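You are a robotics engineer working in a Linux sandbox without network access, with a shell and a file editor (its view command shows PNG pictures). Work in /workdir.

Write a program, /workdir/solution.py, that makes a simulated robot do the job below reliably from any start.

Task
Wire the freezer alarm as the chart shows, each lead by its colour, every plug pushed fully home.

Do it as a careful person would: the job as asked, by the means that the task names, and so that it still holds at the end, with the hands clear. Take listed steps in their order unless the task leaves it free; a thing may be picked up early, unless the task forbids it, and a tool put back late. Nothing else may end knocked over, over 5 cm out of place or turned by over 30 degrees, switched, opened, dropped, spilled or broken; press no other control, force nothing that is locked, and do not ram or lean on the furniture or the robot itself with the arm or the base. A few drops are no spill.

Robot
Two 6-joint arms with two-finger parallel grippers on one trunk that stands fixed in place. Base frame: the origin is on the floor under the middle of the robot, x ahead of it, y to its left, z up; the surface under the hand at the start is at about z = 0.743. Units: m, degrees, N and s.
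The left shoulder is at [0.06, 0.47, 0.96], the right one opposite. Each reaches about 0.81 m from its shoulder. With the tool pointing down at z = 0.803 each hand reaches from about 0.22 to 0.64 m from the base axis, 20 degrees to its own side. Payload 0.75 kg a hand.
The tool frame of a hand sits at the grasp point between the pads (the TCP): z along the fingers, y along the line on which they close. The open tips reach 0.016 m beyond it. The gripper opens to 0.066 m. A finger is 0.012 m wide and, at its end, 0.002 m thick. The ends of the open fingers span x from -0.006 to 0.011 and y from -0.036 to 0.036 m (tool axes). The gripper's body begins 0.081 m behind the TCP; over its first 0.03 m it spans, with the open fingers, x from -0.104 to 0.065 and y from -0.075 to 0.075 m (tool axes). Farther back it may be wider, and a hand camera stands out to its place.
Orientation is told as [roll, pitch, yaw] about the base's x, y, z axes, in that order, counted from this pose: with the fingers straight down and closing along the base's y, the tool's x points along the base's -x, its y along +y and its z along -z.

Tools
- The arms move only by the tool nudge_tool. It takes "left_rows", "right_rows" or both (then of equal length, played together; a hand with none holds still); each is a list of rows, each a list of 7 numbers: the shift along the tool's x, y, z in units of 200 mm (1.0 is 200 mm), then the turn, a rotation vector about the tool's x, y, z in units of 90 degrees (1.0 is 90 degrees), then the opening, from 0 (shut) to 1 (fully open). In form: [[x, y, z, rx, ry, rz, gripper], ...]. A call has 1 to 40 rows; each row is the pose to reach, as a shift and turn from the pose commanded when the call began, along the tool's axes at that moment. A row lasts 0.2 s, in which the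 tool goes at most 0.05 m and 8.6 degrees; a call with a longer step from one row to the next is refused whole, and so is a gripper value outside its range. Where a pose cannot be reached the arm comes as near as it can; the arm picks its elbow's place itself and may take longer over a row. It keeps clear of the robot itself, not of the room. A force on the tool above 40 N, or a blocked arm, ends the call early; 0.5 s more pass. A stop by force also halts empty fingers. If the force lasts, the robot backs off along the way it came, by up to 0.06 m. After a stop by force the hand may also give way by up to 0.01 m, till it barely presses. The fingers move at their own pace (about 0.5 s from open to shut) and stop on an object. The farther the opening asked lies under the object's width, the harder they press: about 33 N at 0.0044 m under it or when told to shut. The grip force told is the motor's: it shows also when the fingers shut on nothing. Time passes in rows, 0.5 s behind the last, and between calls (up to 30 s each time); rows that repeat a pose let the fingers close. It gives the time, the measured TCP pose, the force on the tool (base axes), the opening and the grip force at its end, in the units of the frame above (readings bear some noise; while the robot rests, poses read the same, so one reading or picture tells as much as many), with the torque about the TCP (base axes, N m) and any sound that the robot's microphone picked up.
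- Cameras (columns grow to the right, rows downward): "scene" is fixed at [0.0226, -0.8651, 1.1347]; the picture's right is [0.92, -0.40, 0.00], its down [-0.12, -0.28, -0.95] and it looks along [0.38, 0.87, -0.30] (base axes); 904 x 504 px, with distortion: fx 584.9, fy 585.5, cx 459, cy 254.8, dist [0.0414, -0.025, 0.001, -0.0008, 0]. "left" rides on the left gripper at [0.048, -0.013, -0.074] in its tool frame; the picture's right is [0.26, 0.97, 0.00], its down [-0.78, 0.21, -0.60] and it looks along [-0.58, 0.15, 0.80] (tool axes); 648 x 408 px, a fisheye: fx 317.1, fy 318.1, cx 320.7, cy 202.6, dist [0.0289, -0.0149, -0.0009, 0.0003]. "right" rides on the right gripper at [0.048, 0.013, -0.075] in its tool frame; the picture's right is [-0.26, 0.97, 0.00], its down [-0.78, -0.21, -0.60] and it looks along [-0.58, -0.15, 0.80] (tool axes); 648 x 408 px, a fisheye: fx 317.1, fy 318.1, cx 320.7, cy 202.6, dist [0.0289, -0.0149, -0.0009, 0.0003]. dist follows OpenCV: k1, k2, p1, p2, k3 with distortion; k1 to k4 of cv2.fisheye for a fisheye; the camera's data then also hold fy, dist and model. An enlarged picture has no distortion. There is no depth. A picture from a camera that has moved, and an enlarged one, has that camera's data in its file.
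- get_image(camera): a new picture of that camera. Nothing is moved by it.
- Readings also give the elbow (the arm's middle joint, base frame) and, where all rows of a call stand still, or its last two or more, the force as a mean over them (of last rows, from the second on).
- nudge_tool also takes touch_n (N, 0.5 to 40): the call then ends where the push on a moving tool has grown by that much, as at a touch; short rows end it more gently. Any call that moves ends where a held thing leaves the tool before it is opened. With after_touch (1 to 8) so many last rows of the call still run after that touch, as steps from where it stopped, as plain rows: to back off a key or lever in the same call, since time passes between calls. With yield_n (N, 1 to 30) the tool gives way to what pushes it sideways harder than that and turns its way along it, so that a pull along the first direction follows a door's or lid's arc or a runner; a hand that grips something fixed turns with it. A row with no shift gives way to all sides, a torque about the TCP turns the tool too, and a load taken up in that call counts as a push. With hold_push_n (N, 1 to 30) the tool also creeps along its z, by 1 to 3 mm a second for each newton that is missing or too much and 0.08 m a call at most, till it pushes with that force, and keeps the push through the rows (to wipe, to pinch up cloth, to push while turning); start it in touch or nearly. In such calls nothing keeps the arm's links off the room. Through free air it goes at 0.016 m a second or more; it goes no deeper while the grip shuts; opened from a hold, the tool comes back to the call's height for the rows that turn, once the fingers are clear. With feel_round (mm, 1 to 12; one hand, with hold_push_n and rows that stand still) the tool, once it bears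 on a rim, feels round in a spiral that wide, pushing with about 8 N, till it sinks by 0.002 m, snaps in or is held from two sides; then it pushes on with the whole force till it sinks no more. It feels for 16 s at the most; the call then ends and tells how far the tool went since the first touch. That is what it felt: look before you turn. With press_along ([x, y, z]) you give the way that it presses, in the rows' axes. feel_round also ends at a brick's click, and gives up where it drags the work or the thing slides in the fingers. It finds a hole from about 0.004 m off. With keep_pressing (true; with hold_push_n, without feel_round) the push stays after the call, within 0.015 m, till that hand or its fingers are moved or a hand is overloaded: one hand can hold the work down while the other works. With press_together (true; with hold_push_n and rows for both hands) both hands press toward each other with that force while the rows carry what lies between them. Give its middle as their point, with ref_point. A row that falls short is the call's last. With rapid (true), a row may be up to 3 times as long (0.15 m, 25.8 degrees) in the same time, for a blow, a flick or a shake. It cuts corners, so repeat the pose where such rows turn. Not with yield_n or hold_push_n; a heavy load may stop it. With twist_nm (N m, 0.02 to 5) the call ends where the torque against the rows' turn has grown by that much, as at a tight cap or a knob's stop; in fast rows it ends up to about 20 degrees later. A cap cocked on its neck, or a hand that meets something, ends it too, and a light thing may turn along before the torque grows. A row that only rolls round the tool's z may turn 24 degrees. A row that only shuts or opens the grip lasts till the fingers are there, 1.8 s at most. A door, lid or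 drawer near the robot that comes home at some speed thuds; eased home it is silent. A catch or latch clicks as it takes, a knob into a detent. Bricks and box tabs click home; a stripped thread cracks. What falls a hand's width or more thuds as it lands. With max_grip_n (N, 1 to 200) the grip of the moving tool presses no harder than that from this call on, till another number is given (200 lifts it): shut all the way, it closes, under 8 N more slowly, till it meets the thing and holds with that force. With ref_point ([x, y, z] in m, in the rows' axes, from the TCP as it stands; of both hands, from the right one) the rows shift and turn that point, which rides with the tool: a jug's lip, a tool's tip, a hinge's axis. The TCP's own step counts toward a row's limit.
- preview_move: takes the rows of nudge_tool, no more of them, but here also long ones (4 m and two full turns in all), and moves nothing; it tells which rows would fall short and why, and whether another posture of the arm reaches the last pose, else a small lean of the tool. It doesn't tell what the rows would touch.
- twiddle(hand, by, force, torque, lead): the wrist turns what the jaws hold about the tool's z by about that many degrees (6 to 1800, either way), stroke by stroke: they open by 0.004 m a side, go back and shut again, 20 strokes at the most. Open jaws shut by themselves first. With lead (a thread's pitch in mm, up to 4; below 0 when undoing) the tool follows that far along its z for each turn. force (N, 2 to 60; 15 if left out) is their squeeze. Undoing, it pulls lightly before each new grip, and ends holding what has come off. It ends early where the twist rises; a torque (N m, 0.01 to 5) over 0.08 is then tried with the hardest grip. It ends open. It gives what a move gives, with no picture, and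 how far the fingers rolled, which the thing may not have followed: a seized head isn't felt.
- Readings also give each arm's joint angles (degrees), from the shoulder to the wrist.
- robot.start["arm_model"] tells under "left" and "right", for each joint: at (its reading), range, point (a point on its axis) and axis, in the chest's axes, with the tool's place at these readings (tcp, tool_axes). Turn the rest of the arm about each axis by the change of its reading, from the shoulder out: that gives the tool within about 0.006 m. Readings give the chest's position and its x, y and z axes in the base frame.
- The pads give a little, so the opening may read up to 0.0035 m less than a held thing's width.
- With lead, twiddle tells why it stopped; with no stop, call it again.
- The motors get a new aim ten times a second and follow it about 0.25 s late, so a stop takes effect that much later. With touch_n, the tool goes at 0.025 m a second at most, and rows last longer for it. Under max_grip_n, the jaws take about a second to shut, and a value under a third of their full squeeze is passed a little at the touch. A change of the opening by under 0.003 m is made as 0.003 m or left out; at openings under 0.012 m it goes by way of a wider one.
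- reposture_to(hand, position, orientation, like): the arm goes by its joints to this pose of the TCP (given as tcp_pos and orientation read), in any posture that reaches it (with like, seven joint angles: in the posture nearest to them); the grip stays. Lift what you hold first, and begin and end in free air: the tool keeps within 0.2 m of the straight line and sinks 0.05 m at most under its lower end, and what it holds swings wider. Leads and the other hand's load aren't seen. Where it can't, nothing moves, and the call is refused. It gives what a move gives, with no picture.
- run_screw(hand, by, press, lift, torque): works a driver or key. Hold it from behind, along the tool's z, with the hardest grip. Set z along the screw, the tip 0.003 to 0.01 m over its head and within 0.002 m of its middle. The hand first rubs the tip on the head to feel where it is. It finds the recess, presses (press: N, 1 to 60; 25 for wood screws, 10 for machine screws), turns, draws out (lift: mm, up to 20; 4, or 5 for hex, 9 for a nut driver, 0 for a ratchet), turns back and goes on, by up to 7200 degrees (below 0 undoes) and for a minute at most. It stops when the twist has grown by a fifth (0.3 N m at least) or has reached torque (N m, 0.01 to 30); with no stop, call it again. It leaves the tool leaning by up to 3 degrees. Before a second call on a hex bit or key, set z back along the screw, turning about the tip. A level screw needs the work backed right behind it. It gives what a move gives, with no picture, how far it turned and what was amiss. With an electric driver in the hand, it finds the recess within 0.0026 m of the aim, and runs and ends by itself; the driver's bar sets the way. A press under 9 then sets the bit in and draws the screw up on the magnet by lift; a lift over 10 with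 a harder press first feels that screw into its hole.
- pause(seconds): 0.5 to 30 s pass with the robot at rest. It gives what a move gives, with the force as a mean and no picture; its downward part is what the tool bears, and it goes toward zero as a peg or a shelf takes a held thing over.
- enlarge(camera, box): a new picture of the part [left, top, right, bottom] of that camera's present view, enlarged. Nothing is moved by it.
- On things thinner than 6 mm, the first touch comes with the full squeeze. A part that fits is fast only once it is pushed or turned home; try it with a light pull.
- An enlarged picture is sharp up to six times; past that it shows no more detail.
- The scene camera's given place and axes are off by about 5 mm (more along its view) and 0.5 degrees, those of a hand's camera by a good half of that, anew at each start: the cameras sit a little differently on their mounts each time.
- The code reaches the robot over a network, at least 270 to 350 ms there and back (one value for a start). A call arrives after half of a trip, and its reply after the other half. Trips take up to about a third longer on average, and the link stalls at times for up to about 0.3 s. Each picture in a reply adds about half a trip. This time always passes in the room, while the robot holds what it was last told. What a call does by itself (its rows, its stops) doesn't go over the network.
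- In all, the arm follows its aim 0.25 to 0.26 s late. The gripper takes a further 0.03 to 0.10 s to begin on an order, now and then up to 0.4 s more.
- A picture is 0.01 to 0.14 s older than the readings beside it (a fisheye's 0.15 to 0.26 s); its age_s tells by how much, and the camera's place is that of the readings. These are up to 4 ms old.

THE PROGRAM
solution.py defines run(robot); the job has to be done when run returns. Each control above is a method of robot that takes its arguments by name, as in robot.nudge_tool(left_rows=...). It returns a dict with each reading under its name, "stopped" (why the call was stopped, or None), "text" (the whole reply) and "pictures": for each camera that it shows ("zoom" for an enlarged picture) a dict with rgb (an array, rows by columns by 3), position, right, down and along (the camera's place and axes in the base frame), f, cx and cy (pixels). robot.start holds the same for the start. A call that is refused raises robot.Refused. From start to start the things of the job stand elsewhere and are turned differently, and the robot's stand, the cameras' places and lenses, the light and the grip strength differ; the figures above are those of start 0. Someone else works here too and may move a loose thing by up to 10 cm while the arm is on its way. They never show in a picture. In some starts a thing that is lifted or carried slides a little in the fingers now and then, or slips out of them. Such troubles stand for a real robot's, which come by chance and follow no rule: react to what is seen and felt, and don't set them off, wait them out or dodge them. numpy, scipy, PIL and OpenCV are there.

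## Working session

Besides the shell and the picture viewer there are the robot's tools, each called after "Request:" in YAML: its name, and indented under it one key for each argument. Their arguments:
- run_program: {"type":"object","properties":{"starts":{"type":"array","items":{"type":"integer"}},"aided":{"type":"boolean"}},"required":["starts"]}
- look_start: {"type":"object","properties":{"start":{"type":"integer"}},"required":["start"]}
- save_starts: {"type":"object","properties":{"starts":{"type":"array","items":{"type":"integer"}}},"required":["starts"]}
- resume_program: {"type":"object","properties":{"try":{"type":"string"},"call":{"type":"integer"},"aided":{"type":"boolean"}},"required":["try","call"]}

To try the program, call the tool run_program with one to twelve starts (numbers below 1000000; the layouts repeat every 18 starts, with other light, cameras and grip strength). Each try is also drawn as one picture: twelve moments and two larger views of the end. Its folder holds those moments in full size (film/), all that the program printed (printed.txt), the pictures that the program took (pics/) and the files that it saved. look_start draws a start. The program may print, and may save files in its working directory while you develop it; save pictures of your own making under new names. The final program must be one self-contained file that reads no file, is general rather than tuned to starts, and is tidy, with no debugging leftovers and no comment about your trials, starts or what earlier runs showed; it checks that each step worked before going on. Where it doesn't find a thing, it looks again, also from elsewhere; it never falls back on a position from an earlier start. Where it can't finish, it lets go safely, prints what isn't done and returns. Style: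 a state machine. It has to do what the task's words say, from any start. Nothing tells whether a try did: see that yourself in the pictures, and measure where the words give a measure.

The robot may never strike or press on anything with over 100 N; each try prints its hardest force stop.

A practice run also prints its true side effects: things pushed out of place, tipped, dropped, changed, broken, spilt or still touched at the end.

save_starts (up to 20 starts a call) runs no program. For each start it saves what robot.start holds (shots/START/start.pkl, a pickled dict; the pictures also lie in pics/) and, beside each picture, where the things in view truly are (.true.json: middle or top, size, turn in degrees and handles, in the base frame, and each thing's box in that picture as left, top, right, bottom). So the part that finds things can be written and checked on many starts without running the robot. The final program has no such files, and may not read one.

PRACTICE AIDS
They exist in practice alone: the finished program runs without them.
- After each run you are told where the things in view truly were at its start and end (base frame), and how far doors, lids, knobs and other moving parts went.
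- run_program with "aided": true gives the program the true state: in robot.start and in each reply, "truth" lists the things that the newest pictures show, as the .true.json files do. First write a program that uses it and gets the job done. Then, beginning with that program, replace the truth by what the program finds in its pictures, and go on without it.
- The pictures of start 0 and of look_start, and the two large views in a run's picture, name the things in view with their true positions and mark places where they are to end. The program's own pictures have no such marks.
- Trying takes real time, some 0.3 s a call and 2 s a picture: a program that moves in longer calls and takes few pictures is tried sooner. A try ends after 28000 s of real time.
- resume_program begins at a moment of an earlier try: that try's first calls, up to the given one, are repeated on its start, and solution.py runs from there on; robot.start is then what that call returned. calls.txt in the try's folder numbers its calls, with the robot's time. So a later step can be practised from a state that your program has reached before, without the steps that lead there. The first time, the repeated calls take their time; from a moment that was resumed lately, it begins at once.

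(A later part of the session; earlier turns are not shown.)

View /workdir/tmp/m0.png

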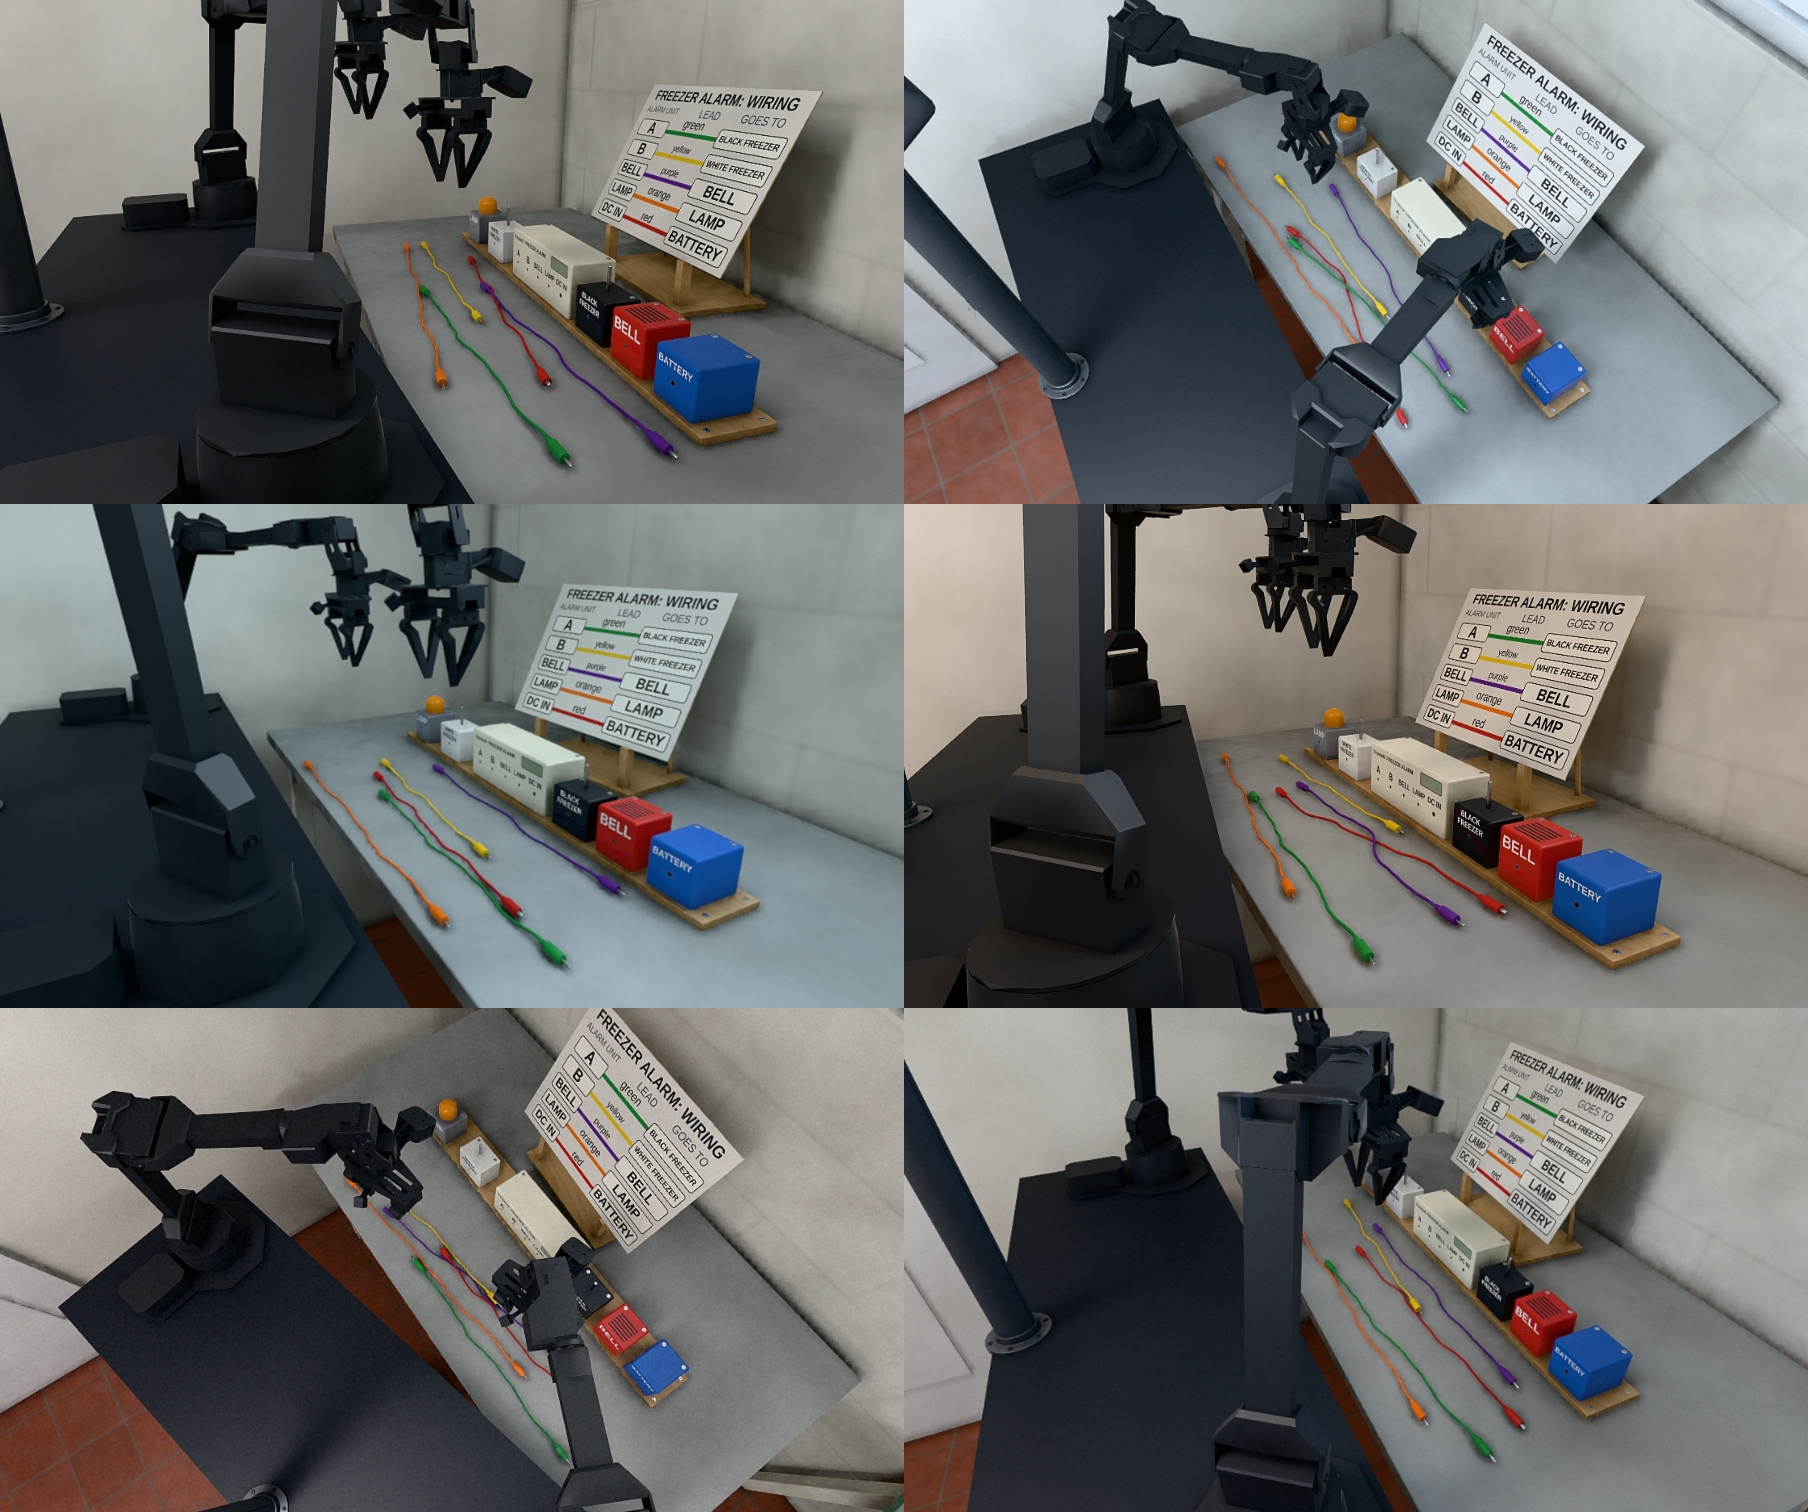

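View /workdir/tmp/m1.png

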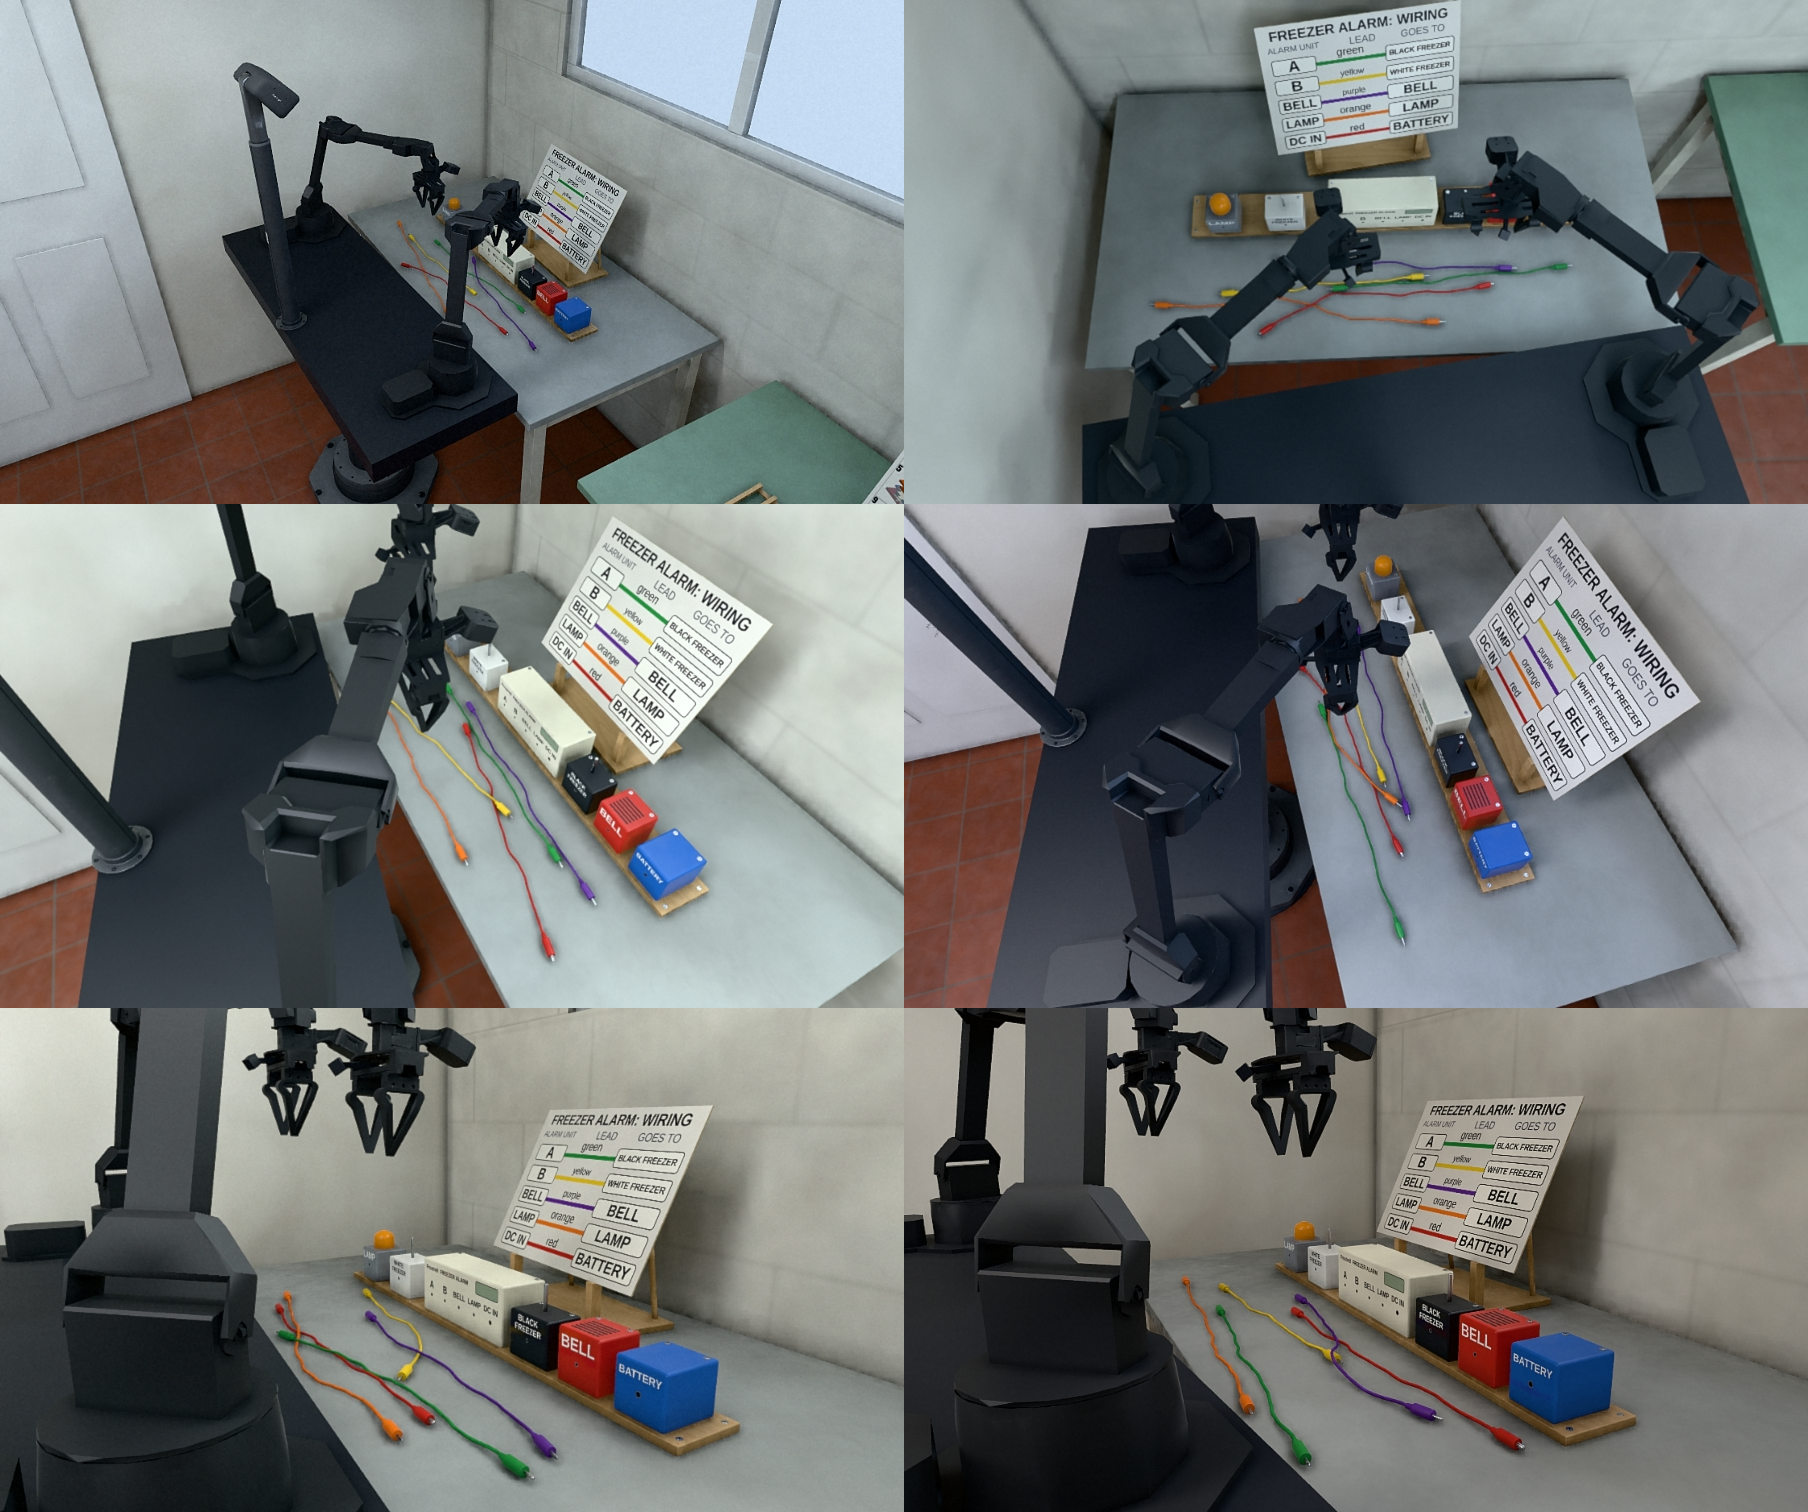

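View /workdir/tmp/m2.png

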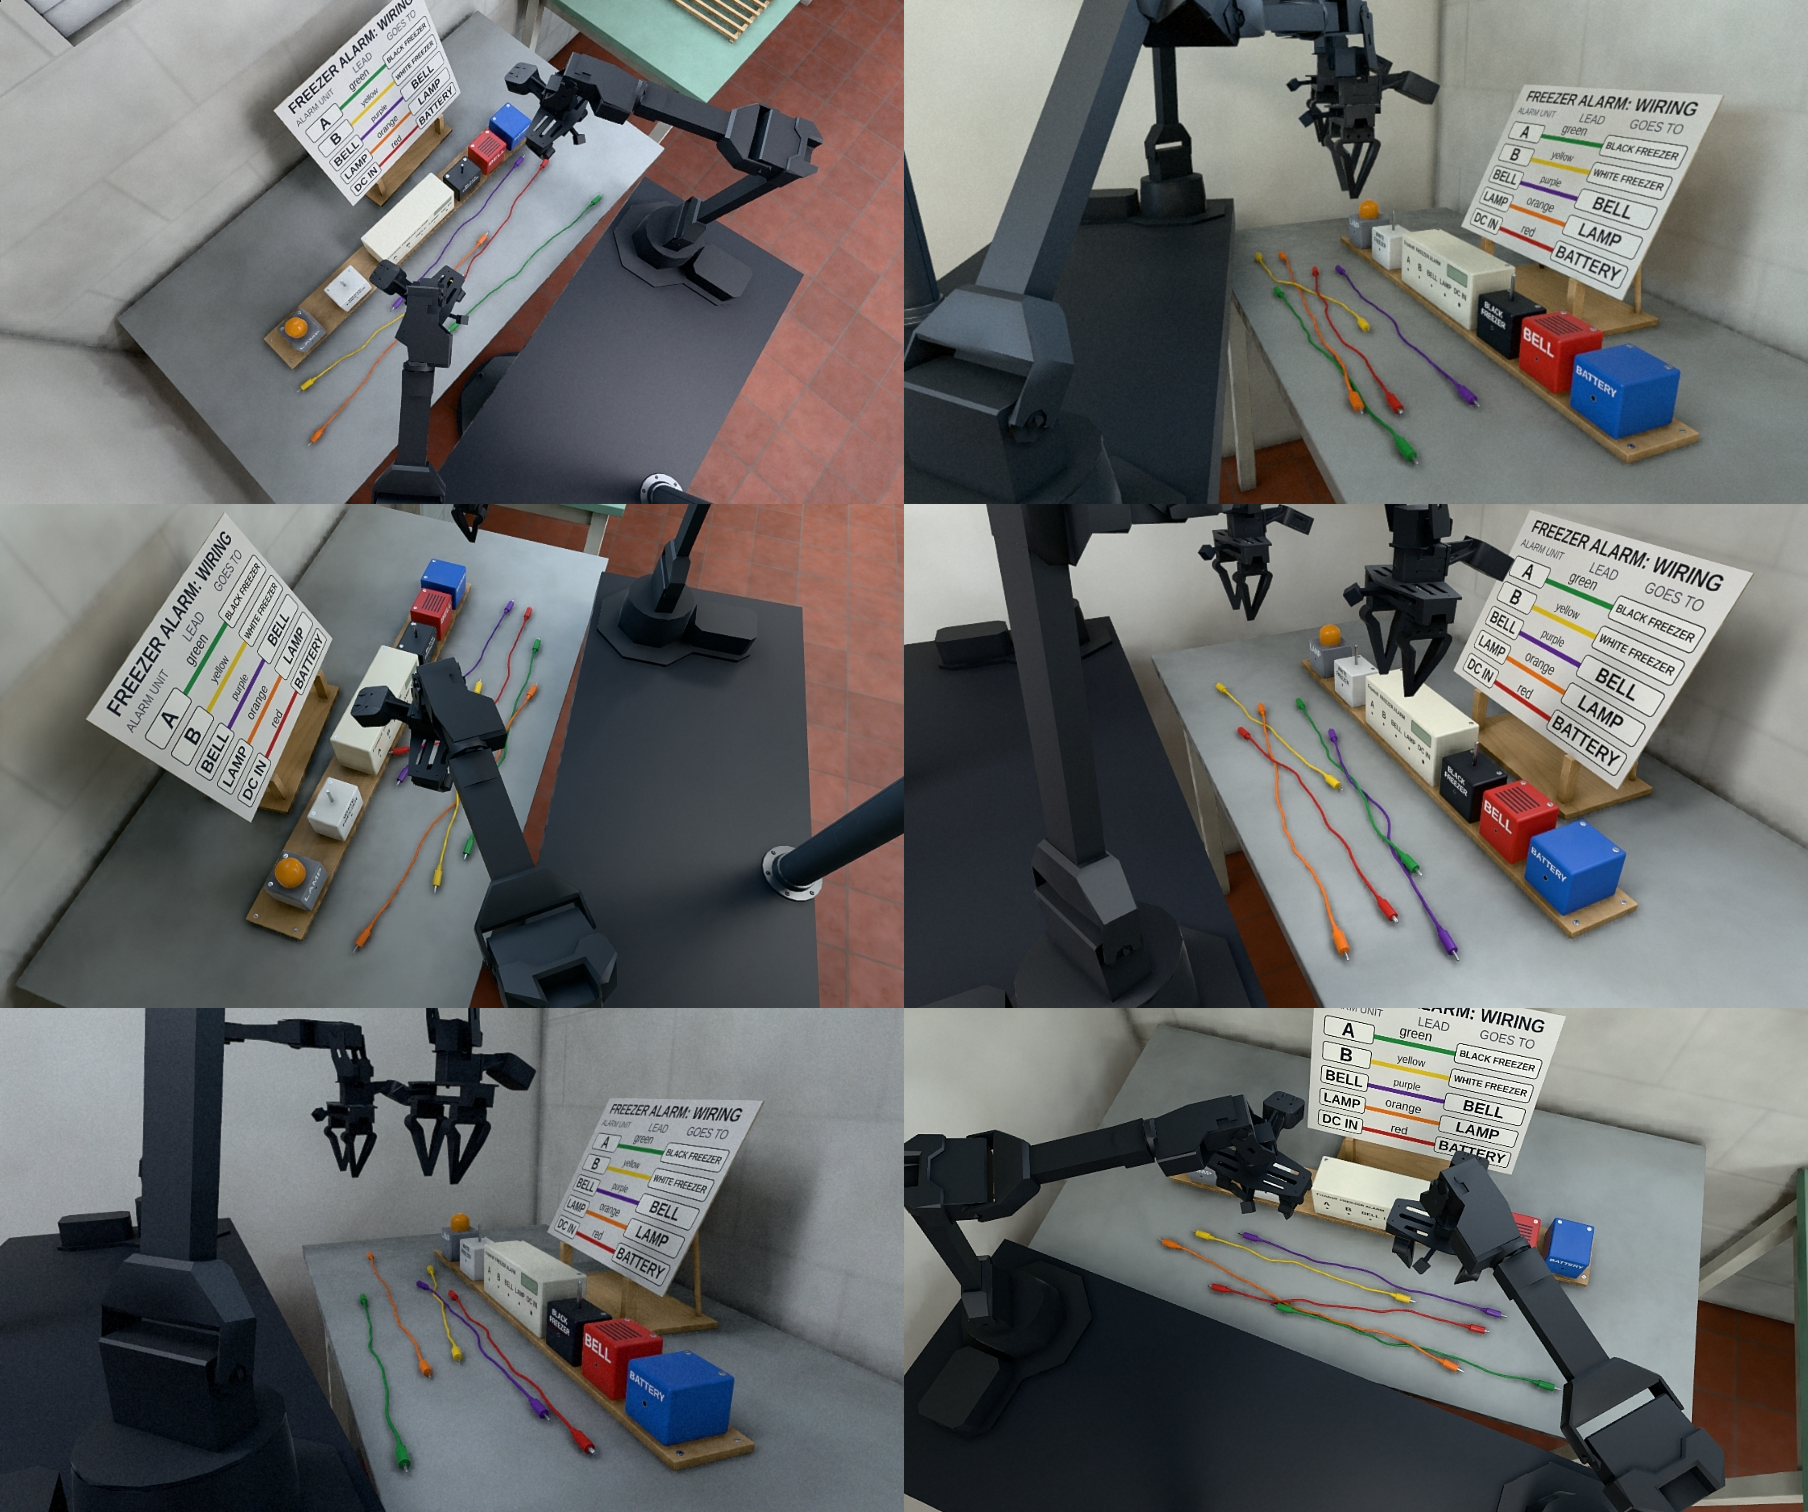

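```bash
cd /workdir; python3 -c "
import json,pickle
for i in range(18):
    d=pickle.load(open(f'shots/{i}/start.pkl','rb'))
    print(i,d['left_tcp_pos'],d['right_tcp_pos'],d['chest position'],d['pictures']['scene']['position'],[ (d['pictures'][c]['f'],d['pictures'][c]['rgb'].shape,d['pictures'][c].get('model')) for c in ['scene','left','right']])
    seen={}
    for c in ['scene','left','right']:
        for t in json.load(open(f'shots/{i}/pics/000_{c}.true.json'))['things']:
            seen[(t['name'],tuple(t['centre']))]=t
    print('   ',' | '.join(f\"{t['name'][:3]} {t['centre'][0]:.3f},{t['centre'][1]:.3f},{t['centre'][2]:.3f} {t.get('yaw'):.0f}\" for k,t in sorted(seen.items()) if 'lead' not in t['name']))
"
```

```text
0 [0.2687, 0.1067, 1.0837] [0.3277, -0.1294, 1.006] [0.0, 0.0001, 0.9599] [ 0.0226 -0.8651  1.1347] [(584.9, (504, 904, 3), 'radial'), (317.1, (408, 648, 3), 'fisheye'), (317.1, (408, 648, 3), 'fisheye')]
    gre 0.334,-0.409,0.749 176 | gre 0.368,0.098,0.749 -4 | ora 0.276,-0.216,0.749 166 | ora 0.426,0.373,0.749 -14 | pur 0.444,-0.441,0.749 176 | pur 0.478,0.065,0.749 -4 | red 0.403,-0.266,0.749 166 | red 0.522,0.224,0.749 -14 | yel 0.406,-0.055,0.749 172 | yel 0.468,0.369,0.749 -8
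1 [0.3421, 0.085, 1.0288] [0.4415, -0.302, 1.0253] [-0.0001, -0.0002, 0.96] [ 0.0365 -0.6839  1.9875] [(670.1, (504, 904, 3), 'radial'), (317.1, (408, 648, 3), 'fisheye'), (317.1, (408, 648, 3), 'fisheye')]
    gre 0.304,0.131,0.741 -163 | gre 0.429,-0.361,0.741 13 | ora 0.247,0.434,0.741 6 | ora 0.312,-0.170,0.741 -174 | pur 0.444,-0.280,0.741 179 | pur 0.453,0.228,0.741 -1 | red 0.316,0.162,0.741 22 | red 0.317,-0.332,0.741 175 | yel 0.352,0.314,0.741 9 | yel 0.397,-0.112,0.741 -174
2 [0.3483, 0.051, 1.0032] [0.3505, -0.3042, 1.0336] [0.0001, -0.0001, 0.96] [ 0.0383 -0.9304  1.166 ] [(571.9, (504, 904, 3), 'radial'), (317.1, (408, 648, 3), 'fisheye'), (317.1, (408, 648, 3), 'fisheye')]
    gre 0.378,-0.005,0.748 1 | gre 0.386,-0.513,0.748 -179 | ora 0.296,0.218,0.748 1 | ora 0.304,-0.390,0.748 -179 | pur 0.526,0.072,0.748 1 | pur 0.536,-0.435,0.748 -179 | red 0.393,-0.415,0.748 179 | red 0.403,0.088,0.748 -1 | yel 0.432,-0.272,0.748 179 | yel 0.443,0.155,0.748 -1
3 [0.3169, 0.1555, 1.0582] [0.3181, -0.1524, 1.0624] [-0.0, 0.0001, 0.9601] [ 0.1273 -0.8693  1.1444] [(611.5, (504, 904, 3), 'radial'), (317.1, (408, 648, 3), 'fisheye'), (317.1, (408, 648, 3), 'fisheye')]
    gre 0.269,0.179,0.749 5 | gre 0.310,-0.327,0.749 -175 | ora 0.245,0.438,0.749 1 | ora 0.260,-0.170,0.749 -179 | pur 0.363,0.206,0.749 15 | pur 0.429,-0.292,0.749 -165 | red 0.319,0.185,0.749 10 | red 0.491,-0.285,0.749 -166 | yel 0.363,0.389,0.749 13 | yel 0.460,-0.028,0.749 -167
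4 [0.3142, 0.1616, 1.0834] [0.3263, -0.1334, 1.0122] [0.0001, 0.0, 0.96] [ 0.1067 -0.1898  1.813 ] [(492.1, (504, 904, 3), 'radial'), (317.1, (408, 648, 3), 'fisheye'), (317.1, (408, 648, 3), 'fisheye')]
    gre 0.233,-0.354,0.756 169 | gre 0.332,0.145,0.756 -11 | ora 0.302,-0.187,0.756 173 | ora 0.380,0.416,0.756 -7 | pur 0.379,-0.218,0.756 178 | pur 0.382,0.289,0.756 0 | red 0.311,-0.382,0.756 170 | red 0.395,0.114,0.756 -13 | yel 0.387,-0.042,0.756 172 | yel 0.444,0.382,0.756 -8
5 [0.3229, 0.1432, 1.0377] [0.3337, -0.1135, 1.016] [0.0002, 0.0, 0.9599] [ 0.0259 -0.7539  1.3833] [(516.7, (504, 904, 3), 'radial'), (317.1, (408, 648, 3), 'fisheye'), (317.1, (408, 648, 3), 'fisheye')]
    gre 0.330,0.089,0.737 3 | gre 0.362,-0.418,0.737 -176 | ora 0.310,-0.326,0.737 179 | ora 0.323,0.282,0.737 -1 | pur 0.477,-0.327,0.737 179 | pur 0.488,0.181,0.737 -1 | red 0.412,0.108,0.737 3 | red 0.434,-0.395,0.737 -177 | yel 0.430,-0.106,0.737 174 | yel 0.472,0.320,0.737 -6
6 [0.3346, 0.1116, 1.0089] [0.3961, -0.2238, 1.0094] [0.0, -0.0001, 0.9599] [-0.6202 -1.5848  2.0736] [(670.1, (504, 904, 3), 'radial'), (317.1, (408, 648, 3), 'fisheye'), (317.1, (408, 648, 3), 'fisheye')]
    gre 0.449,0.264,0.753 -1 | gre 0.466,-0.239,0.753 177 | ora 0.254,-0.126,0.753 166 | ora 0.397,0.465,0.753 -15 | pur 0.386,-0.403,0.753 167 | pur 0.497,0.088,0.753 -26 | red 0.274,0.193,0.753 32 | red 0.354,-0.297,0.753 -178 | wir 0.770,-0.085,0.927 -95 | yel 0.385,0.349,0.753 -6 | yel 0.388,-0.079,0.753 -178
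7 [0.3429, 0.0797, 0.998] [0.3562, -0.2175, 1.0659] [0.0001, 0.0001, 0.9601] [-0.0997  0.1074  2.1595] [(670.1, (504, 904, 3), 'radial'), (317.1, (408, 648, 3), 'fisheye'), (317.1, (408, 648, 3), 'fisheye')]
    gre 0.371,-0.430,0.742 176 | gre 0.403,0.077,0.742 -4 | ora 0.292,-0.118,0.742 171 | ora 0.429,0.467,0.742 -12 | pur 0.389,-0.306,0.742 168 | pur 0.491,0.192,0.742 -12 | red 0.335,0.245,0.742 26 | red 0.355,-0.247,0.742 -178 | yel 0.401,-0.105,0.742 176 | yel 0.432,0.321,0.742 -4
8 [0.3537, 0.2221, 1.0761] [0.2812, -0.0615, 1.0619] [-0.0002, 0.0001, 0.9599] [ 0.1607 -0.5958  1.5634] [(508.9, (504, 904, 3), 'radial'), (317.1, (408, 648, 3), 'fisheye'), (317.1, (408, 648, 3), 'fisheye')]
    gre 0.441,0.314,0.754 5 | gre 0.485,-0.192,0.754 -175 | ora 0.264,0.469,0.754 6 | ora 0.326,-0.136,0.754 -174 | pur 0.471,0.232,0.754 4 | pur 0.508,-0.275,0.754 -176 | red 0.402,-0.339,0.754 176 | red 0.438,0.163,0.754 -4 | yel 0.292,0.334,0.754 20 | yel 0.436,-0.069,0.754 -160
9 [0.3673, 0.1971, 1.0197] [0.338, -0.0981, 0.9944] [0.0001, -0.0001, 0.9601] [ 0.3173 -0.5862  1.6873] [(497.9, (504, 904, 3), 'radial'), (317.1, (408, 648, 3), 'fisheye'), (317.1, (408, 648, 3), 'fisheye')]
    gre 0.300,0.052,0.738 11 | gre 0.404,-0.446,0.738 -168 | ora 0.274,0.384,0.738 10 | ora 0.427,-0.188,0.738 -137 | pur 0.408,0.293,0.738 5 | pur 0.453,-0.213,0.738 -175 | red 0.259,0.182,0.738 34 | red 0.424,-0.289,0.738 -163 | wir 0.748,-0.044,0.913 -80 | yel 0.337,0.287,0.738 10 | yel 0.413,-0.134,0.738 -170
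10 [0.2748, 0.0889, 1.0661] [0.3301, -0.1239, 1.0475] [-0.0002, -0.0002, 0.96] [ 0.0487 -0.8454  1.0696] [(618.1, (504, 904, 3), 'radial'), (317.1, (408, 648, 3), 'fisheye'), (317.1, (408, 648, 3), 'fisheye')]
    gre 0.252,0.109,0.740 20 | gre 0.365,-0.383,0.740 -174 | ora 0.284,-0.258,0.740 -180 | ora 0.309,0.338,0.740 -8 | pur 0.406,0.141,0.740 -3 | pur 0.413,-0.365,0.740 172 | red 0.276,0.257,0.740 -5 | red 0.330,-0.242,0.740 -175 | yel 0.359,-0.118,0.740 138 | yel 0.452,0.284,0.740 -6
11 [0.278, 0.0754, 1.0496] [0.3684, -0.1948, 1.0309] [0.0, 0.0001, 0.9599] [-1.0000e-03 -8.8580e-01  1.0691e+00] [(634.3, (504, 904, 3), 'radial'), (317.1, (408, 648, 3), 'fisheye'), (317.1, (408, 648, 3), 'fisheye')]
    gre 0.272,-0.375,0.737 168 | gre 0.382,0.121,0.737 -13 | ora 0.271,-0.245,0.737 168 | ora 0.399,0.350,0.737 -12 | pur 0.430,-0.375,0.737 -167 | pur 0.530,0.106,0.737 -4 | red 0.464,-0.469,0.737 178 | red 0.486,0.035,0.737 -4 | yel 0.431,-0.173,0.737 179 | yel 0.442,0.255,0.737 -1
12 [0.3527, 0.0061, 1.0034] [0.3687, -0.3899, 1.0807] [-0.0, 0.0001, 0.96] [0.2187 0.0969 1.8767] [(461.0, (504, 904, 3), 'radial'), (317.1, (408, 648, 3), 'fisheye'), (317.1, (408, 648, 3), 'fisheye')]
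    gre 0.238,-0.529,0.745 169 | gre 0.339,-0.031,0.745 -11 | ora 0.415,-0.258,0.745 178 | ora 0.438,0.350,0.745 -2 | pur 0.467,-0.500,0.745 178 | pur 0.484,0.007,0.745 -2 | red 0.389,-0.033,0.745 2 | red 0.409,-0.536,0.745 -178 | yel 0.405,-0.128,0.745 160 | yel 0.531,0.281,0.745 -16
13 [0.3528, 0.2237, 1.0214] [0.3477, -0.052, 0.9954] [0.0001, 0.0, 0.9601] [ 0.2232 -0.8122  1.1487] [(592.8, (504, 904, 3), 'radial'), (317.1, (408, 648, 3), 'fisheye'), (317.1, (408, 648, 3), 'fisheye')]
    gre 0.257,0.220,0.741 13 | gre 0.371,-0.275,0.741 -167 | ora 0.277,0.433,0.741 11 | ora 0.334,-0.172,0.741 -175 | pur 0.386,0.316,0.741 10 | pur 0.475,-0.184,0.741 -170 | red 0.336,0.316,0.741 -3 | red 0.380,-0.183,0.741 -172 | wir 0.739,0.099,0.916 -78 | yel 0.226,0.434,0.741 7 | yel 0.385,0.046,0.741 -173
14 [0.3488, 0.0471, 0.9934] [0.4175, -0.4033, 1.0589] [0.0001, 0.0, 0.96] [0.2206 0.4051 1.6772] [(547.2, (504, 904, 3), 'radial'), (317.1, (408, 648, 3), 'fisheye'), (317.1, (408, 648, 3), 'fisheye')]
    gre 0.278,-0.446,0.738 177 | gre 0.302,0.061,0.738 -3 | ora 0.261,-0.318,0.738 166 | ora 0.431,0.261,0.738 -16 | pur 0.364,-0.546,0.738 169 | pur 0.464,-0.048,0.738 -10 | red 0.317,-0.534,0.738 176 | red 0.485,-0.098,0.744 -59 | wir 0.738,-0.061,0.913 -87 | yel 0.340,0.132,0.738 5 | yel 0.375,-0.294,0.738 -177
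15 [0.3469, 0.0579, 1.0005] [0.4085, -0.3109, 1.0275] [-0.0, -0.0, 0.9599] [ 0.1021 -0.8577  1.3109] [(615.1, (504, 904, 3), 'radial'), (317.1, (408, 648, 3), 'fisheye'), (317.1, (408, 648, 3), 'fisheye')]
    gre 0.431,-0.324,0.745 -176 | gre 0.466,0.181,0.745 -6 | ora 0.292,-0.406,0.745 173 | ora 0.389,0.193,0.745 -11 | pur 0.404,-0.460,0.745 173 | pur 0.474,0.039,0.745 -13 | red 0.331,0.117,0.745 10 | red 0.365,-0.383,0.745 -178 | wir 0.775,-0.189,0.920 -92 | yel 0.343,0.319,0.745 10 | yel 0.415,-0.103,0.745 -170
16 [0.3353, 0.1093, 1.0011] [0.37, -0.1922, 1.027] [-0.0, 0.0, 0.96] [ 0.0757 -0.8411  1.1099] [(579.7, (504, 904, 3), 'radial'), (317.1, (408, 648, 3), 'fisheye'), (317.1, (408, 648, 3), 'fisheye')]
    gre 0.252,-0.336,0.744 168 | gre 0.360,0.161,0.744 -12 | ora 0.353,-0.158,0.744 170 | ora 0.462,0.440,0.744 -10 | pur 0.437,-0.320,0.744 172 | pur 0.489,0.185,0.744 7 | red 0.442,-0.398,0.744 171 | red 0.518,0.100,0.744 -9 | yel 0.413,-0.136,0.744 162 | yel 0.545,0.271,0.744 -17
17 [0.3332, 0.116, 1.0338] [0.3184, -0.1524, 1.0456] [0.0, 0.0001, 0.96] [-0.0188 -0.1803  1.7819] [(567.8, (504, 904, 3), 'radial'), (317.1, (408, 648, 3), 'fisheye'), (317.1, (408, 648, 3), 'fisheye')]
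    gre 0.264,0.093,0.751 5 | gre 0.304,-0.413,0.751 -175 | ora 0.275,-0.241,0.751 175 | ora 0.304,0.364,0.751 1 | pur 0.377,0.221,0.751 3 | pur 0.402,-0.286,0.751 -177 | red 0.255,0.226,0.751 7 | red 0.360,-0.265,0.751 -173 | wir 0.699,-0.014,0.926 -84 | yel 0.346,0.312,0.751 3 | yel 0.367,-0.116,0.751 -177
```

```bash
cd /workdir; python3 -c "
import json
for t in json.load(open('shots/6/pics/000_scene.true.json'))['things']+json.load(open('shots/6/pics/000_right.true.json'))['things']:
    if 'plug' not in t['name'] and 'lead' not in t['name']: print(t)
"
cat > solution.py <<'EOF'
import numpy as np, pickle, cv2
from scipy.spatial.transform import Rotation as Rot
R0=np.diag([-1.,1,-1])
def rot(o): return Rot.from_euler('xyz',o,degrees=True).as_matrix()@R0
def run(robot):
    last=[robot.start]
    cmd={h:(np.array(robot.start[h+'_tcp_pos']),rot(robot.start[h+'_orientation'])) for h in ('left','right')}
    log=[]
    def move(h,p,o,g=1.0,**kw):
        p0,Ra=cmd[h]; Rb=rot(o); p=np.array(p)
        d=Ra.T@(p-p0); w=Rot.from_matrix(Ra.T@Rb).as_rotvec(degrees=True)
        n=int(max(1,np.ceil(np.linalg.norm(d)/0.03),np.ceil(np.linalg.norm(w)/7)))
        rows=[list(d*k/n/0.2)+list(w*k/n/90)+[g] for k in range(1,n+1)]
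        rows+=[rows[-1]]*2
        r=robot.nudge_tool(**{h+'_rows':rows},**kw)
        cmd[h]=(p,Rb); last[0]=r
        print('cmd',h,p,o,'->',r[h+'_tcp_pos'],r[h+'_orientation'],r[h+'_contact_force'],r['stopped'],r['time_s'],list(r['pictures']))
        log.append(('move',h,p,o,r))
        return r
    def pic(c):
        r=robot.get_image(camera=c); log.append(('pic',c,r)); return r
    def zoom(c,b):
        r=robot.enlarge(camera=c,box=b); log.append(('zoom',c,b,r)); return r
    print(robot.start.get('truth'))
    r=move('right',[0.45,-0.05,0.90],[0,0,-8])
    print(r['text']); print(r.keys())
    r=pic('right'); print(r['text']); print(r.keys())
    r=zoom('right',[220,100,420,300]); print(r['text']); print({k:(v if k!='rgb' else v.shape) for k,v in r['pictures']['zoom'].items()})
    move('right',[0.50,-0.05,0.81],[0,0,-8]); pic('right'); zoom('right',[220,100,420,300])
    move('right',[0.50,-0.05,0.81],[0,0,-8],0.0); pic('right'); zoom('right',[220,60,420,260])
    move('right',[0.50,-0.05,0.81],[0,-25,-8],1.0); pic('right')
    move('right',[0.47,-0.25,0.81],[0,-25,-8],1.0); pic('right')
    zoom('scene',[450,180,650,340]); zoom('scene',[560,260,800,460]); zoom('scene',[520,420,600,480]);zoom('scene',[500,345,580,405])
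    pickle.dump(log,open('log.pkl','wb'))
EOF
```

```text
{'name': 'wiring chart', 'centre': [0.77, -0.085, 0.927], 'size': [0.42, 0.17, 0.363], 'yaw': -95.0, 'tilt': 0, 'foot_top_z': [0.746, 1.109], 'box': [519, 144, 628, 289]}
{'name': 'wiring chart', 'centre': [0.77, -0.085, 0.927], 'size': [0.42, 0.17, 0.363], 'yaw': -95.0, 'tilt': 0, 'foot_top_z': [0.746, 1.109], 'box': [329, 229, 626, 514]}
```

Request:
run_program:
  starts: [0]
  aided: true

```text
start 0: the program ran to its end; ended at 17 s after 17 calls; force stops 0; side effects: none; picture: runs/002_start0/film.png
truly, at the start (base frame, m): green lead middle [0.351, -0.156, 0.746]; green plug middle [0.368, 0.098, 0.749], turned -4.0 degrees; green plug middle [0.334, -0.409, 0.749], turned 176.0 degrees; yellow lead middle [0.437, 0.157, 0.746]; yellow plug middle [0.468, 0.369, 0.749], turned -8.0 degrees; yellow plug middle [0.406, -0.055, 0.749], turned 172.0 degrees; purple lead middle [0.46, -0.188, 0.746]; purple plug middle [0.478, 0.065, 0.749], turned -4.0 degrees; purple plug middle [0.444, -0.441, 0.749], turned 176.0 degrees; orange lead middle [0.351, 0.079, 0.746]; orange plug middle [0.426, 0.373, 0.749], turned -14.0 degrees; orange plug middle [0.276, -0.216, 0.749], turned 166.0 degrees; red lead middle [0.463, -0.021, 0.746]; red plug middle [0.522, 0.224, 0.749], turned -14.0 degrees; red plug middle [0.403, -0.266, 0.749], turned 166.0 degrees
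truly, at the end (base frame, m): green lead middle [0.351, -0.156, 0.746]; green plug middle [0.368, 0.098, 0.749], turned -4.0 degrees; green plug middle [0.334, -0.409, 0.749], turned 176.0 degrees; yellow lead middle [0.437, 0.157, 0.746]; yellow plug middle [0.468, 0.369, 0.749], turned -8.0 degrees; yellow plug middle [0.406, -0.055, 0.749], turned 172.0 degrees; purple lead middle [0.46, -0.188, 0.746]; purple plug middle [0.478, 0.065, 0.749], turned -4.0 degrees; purple plug middle [0.444, -0.441, 0.749], turned 176.0 degrees; orange lead middle [0.351, 0.079, 0.746]; orange plug middle [0.426, 0.373, 0.749], turned -14.0 degrees; orange plug middle [0.276, -0.216, 0.749], turned 166.0 degrees; red lead middle [0.463, -0.021, 0.746]; red plug middle [0.522, 0.224, 0.749], turned -14.0 degrees; red plug middle [0.403, -0.266, 0.749], turned 166.0 degrees; wiring chart middle [0.819, -0.045, 0.924], turned -98.0 degrees
14.0, 'tilt': 90, 'foot_top_z': [0.743, 0.756]}, {'name': 'red plug', 'centre': [0.403, -0.266, 0.749], 'size': [0.013, 0.013, 0.048], 'yaw': 166.0, 'tilt': 90, 'foot_top_z': [0.743, 0.756]}]
cmd right [ 0.45 -0.05  0.9 ] [0, 0, -8] -> [0.4494, -0.0495, 0.9021] [0.0, 0.1, -7.7] [-1.9, -2.1, 0.3] None 2.5 []
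time_s: 2.5
left_tcp_pos: [0.2687, 0.1068, 1.0837]
left_orientation: [0.8, 0.4, -0.2]
left_contact_force: [-0.7, 1.9, -0.6]
left_mean force: [-0.35, 1.12, -0.67]
left_torque: [-0.05, 0.07, -0.01]
left_gripper_width: 0.066
left_grasp_force: 0.1
left_joint angles: [60.1, 13.0, 0.0, 68.5, 0.0, 99.4, 59.9]
left_elbow: [0.122, 0.361, 1.2389]
right_tcp_pos: [0.4494, -0.0495, 0.9021]
right_orientation: [0.0, 0.1, -7.7]
right_contact_force: [-1.9, -2.1, 0.3]
right_mean force: [-6.26, -6.45, -0.63]
right_torque: [-0.03, 0.15, 0.01]
right_gripper_width: 0.066
right_grasp_force: 0.1
right_joint angles: [47.2, 52.2, 0.0, 36.8, 0.1, 91.1, 54.8]
right_elbow: [0.246, -0.2691, 1.0969]
right joints allow a turn about the tool's z of: [120.0, -230.0]
chest position: [0.0, 0.0001, 0.9599]
chest axes: [[1.0, 0.0, 0.0], [0.0, 1.0, 0.0], [0.0, 0.0, 1.0]]
dict_keys(['stopped', 'text', 'time_s', 'left_tcp_pos', 'left_orientation', 'left_contact_force', 'left_mean force', 'left_torque', 'left_gripper_width', 'left_grasp_force', 'left_joint angles', 'left_elbow', 'right_tcp_pos', 'right_orientation', 'right_contact_force', 'right_mean force', 'right_torque', 'right_gripper_width', 'right_grasp_force', 'right_joint angles', 'right_elbow', "right joints allow a turn about the tool's z of", 'chest position', 'chest axes', 'truth', 'pictures'])
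taken
dict_keys(['stopped', 'text', 'taken', 'truth', 'pictures'])
3.04 times; it has an f, cx and cy of its own
{'position': array([ 0.4034, -0.0304,  0.9766]), 'right': array([ 0.3823,  0.9241, -0.0025]), 'down': array([ 0.7429, -0.3057,  0.5956]), 'along': array([ 0.5495, -0.2295, -0.8034]), 'f': 962.4, 'cx': 326.2, 'cy': 332.9, 'age_s': 0.167, 'rgb': (648, 648, 3)}
cmd right [ 0.5  -0.05  0.81] [0, 0, -8] -> [0.4928, -0.0463, 0.8469] [1.5, -1.1, -8.2] [-10.7, -10.3, 7.3] None 5.1 []
cmd right [ 0.5  -0.05  0.81] [0, 0, -8] -> [0.4936, -0.0448, 0.8492] [1.9, -1.3, -8.2] [-2.6, -2.1, 6.9] None 8.0 []
cmd right [ 0.5  -0.05  0.81] [0, -25, -8] -> [0.4896, -0.0522, 0.8108] [-1.2, -24.3, -7.5] [9.0, 12.0, -4.1] None 11.0 []
cmd right [ 0.47 -0.25  0.81] [0, -25, -8] -> [0.4604, -0.2503, 0.8169] [0.0, -24.4, -8.5] [6.7, 4.8, -3.6] None 14.1 []
```

```bash
cd /workdir; ls -R runs/002_start0; cat runs/002_start0/calls.txt; python3 -c "
import pickle
L=pickle.load(open('runs/002_start0/log.pkl','rb'))
for e in L:
    if e[0]=='move': print(e[2],e[3]); print('\n'.join(l for l in e[-1]['text'].split('\n') if not l.startswith('left') and not l.startswith('chest')))
"
```

```text
runs/002_start0:
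calls.txt
film
film.png
log.pkl
pics
printed.txt
solution.py

runs/002_start0/film:
00_0s.png
01_0s.png
02_5s.png
03_5s.png
04_5s.png
05_11s.png
06_11s.png
07_16s.png
08_16s.png
09_16s.png
10_17s.png
11_17s.png

runs/002_start0/pics:
000_left.json
000_left.png
000_right.json
000_right.png
000_scene.json
000_scene.png
002_right.json
002_right.png
003_zoom.json
003_zoom.png
006_right.json
006_right.png
007_zoom.json
007_zoom.png
009_right.json
009_right.png
010_zoom.json
010_zoom.png
013_right.json
013_right.png
015_right.json
015_right.png
016_zoom.json
016_zoom.png
017_zoom.json
017_zoom.png
018_zoom.json
018_zoom.png
019_zoom.json
019_zoom.png
1 2.5 s nudge_tool
2 2.8 s get_image
3 3.3 s enlarge
4 5.1 s nudge_tool
5 5.5 s get_image
6 6.0 s enlarge
7 8.0 s nudge_tool
8 8.3 s get_image
9 8.8 s enlarge
10 11.0 s nudge_tool
11 11.3 s get_image
12 14.1 s nudge_tool
13 14.4 s get_image
14 14.9 s enlarge
15 15.4 s enlarge
16 15.9 s enlarge
17 16.4 s enlarge
[ 0.45 -0.05  0.9 ] [0, 0, -8]
time_s: 2.5
right_tcp_pos: [0.4494, -0.0495, 0.9021]
right_orientation: [0.0, 0.1, -7.7]
right_contact_force: [-1.9, -2.1, 0.3]
right_mean force: [-6.26, -6.45, -0.63]
right_torque: [-0.03, 0.15, 0.01]
right_gripper_width: 0.066
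right_grasp_force: 0.1
right_joint angles: [47.2, 52.2, 0.0, 36.8, 0.1, 91.1, 54.8]
right_elbow: [0.246, -0.2691, 1.0969]
right joints allow a turn about the tool's z of: [120.0, -230.0]
[ 0.5  -0.05  0.81] [0, 0, -8]
time_s: 5.1
right_tcp_pos: [0.4928, -0.0463, 0.8469]
right_orientation: [1.5, -1.1, -8.2]
right_contact_force: [-10.7, -10.3, 7.3]
right_torque: [0.09, -0.08, 0.0]
right_gripper_width: 0.066
right_grasp_force: 0.0
right_joint angles: [44.4, 68.5, 0.0, 15.3, 0.1, 94.3, 52.5]
right_elbow: [0.2751, -0.26, 1.0141]
right hand out of reach, approached as far as the arm can: row 4 (row 4: joint 2 at its end (1 is at the shoulder); short by 0.017 m and 0.0 degrees)
right joints allow a turn about the tool's z of: [120.0, -220.0]
[ 0.5  -0.05  0.81] [0, 0, -8]
time_s: 8.0
right_tcp_pos: [0.4936, -0.0448, 0.8492]
right_orientation: [1.9, -1.3, -8.2]
right_contact_force: [-2.6, -2.1, 6.9]
right_mean force: [-4.62, -4.1, 5.48]
right_torque: [-0.12, 0.14, 0.0]
right_gripper_width: 0.0
right_grasp_force: 24.7
right_joint angles: [44.4, 69.4, 0.0, 13.0, 0.2, 95.2, 52.5]
right_elbow: [0.276, -0.259, 1.0099]
right joints allow a turn about the tool's z of: [120.0, -220.0]
[ 0.5  -0.05  0.81] [0, -25, -8]
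time_s: 11.0
right_tcp_pos: [0.4896, -0.0522, 0.8108]
right_orientation: [-1.2, -24.3, -7.5]
right_contact_force: [9.0, 12.0, -4.1]
right_mean force: [9.2, 11.64, -3.16]
right_torque: [-0.09, 0.16, -0.08]
right_gripper_width: 0.066
right_grasp_force: 0.2
right_joint angles: [51.1, 52.4, 0.0, 57.6, -24.6, 60.3, 69.4]
right_elbow: [0.2321, -0.257, 1.0961]
right joints allow a turn about the tool's z of: [100.0, -240.0]
[ 0.47 -0.25  0.81] [0, -25, -8]
time_s: 14.1
right_tcp_pos: [0.4604, -0.2503, 0.8169]
right_orientation: [0.0, -24.4, -8.5]
right_contact_force: [6.7, 4.8, -3.6]
right_mean force: [6.45, 4.59, -3.6]
right_torque: [-0.09, 0.09, -0.13]
right_gripper_width: 0.066
right_grasp_force: 0.2
right_joint angles: [36.0, 24.6, 0.0, 109.5, -32.8, 32.3, 70.4]
right_elbow: [0.205, -0.3651, 1.208]
right joints allow a turn about the tool's z of: [100.0, -240.0]
```

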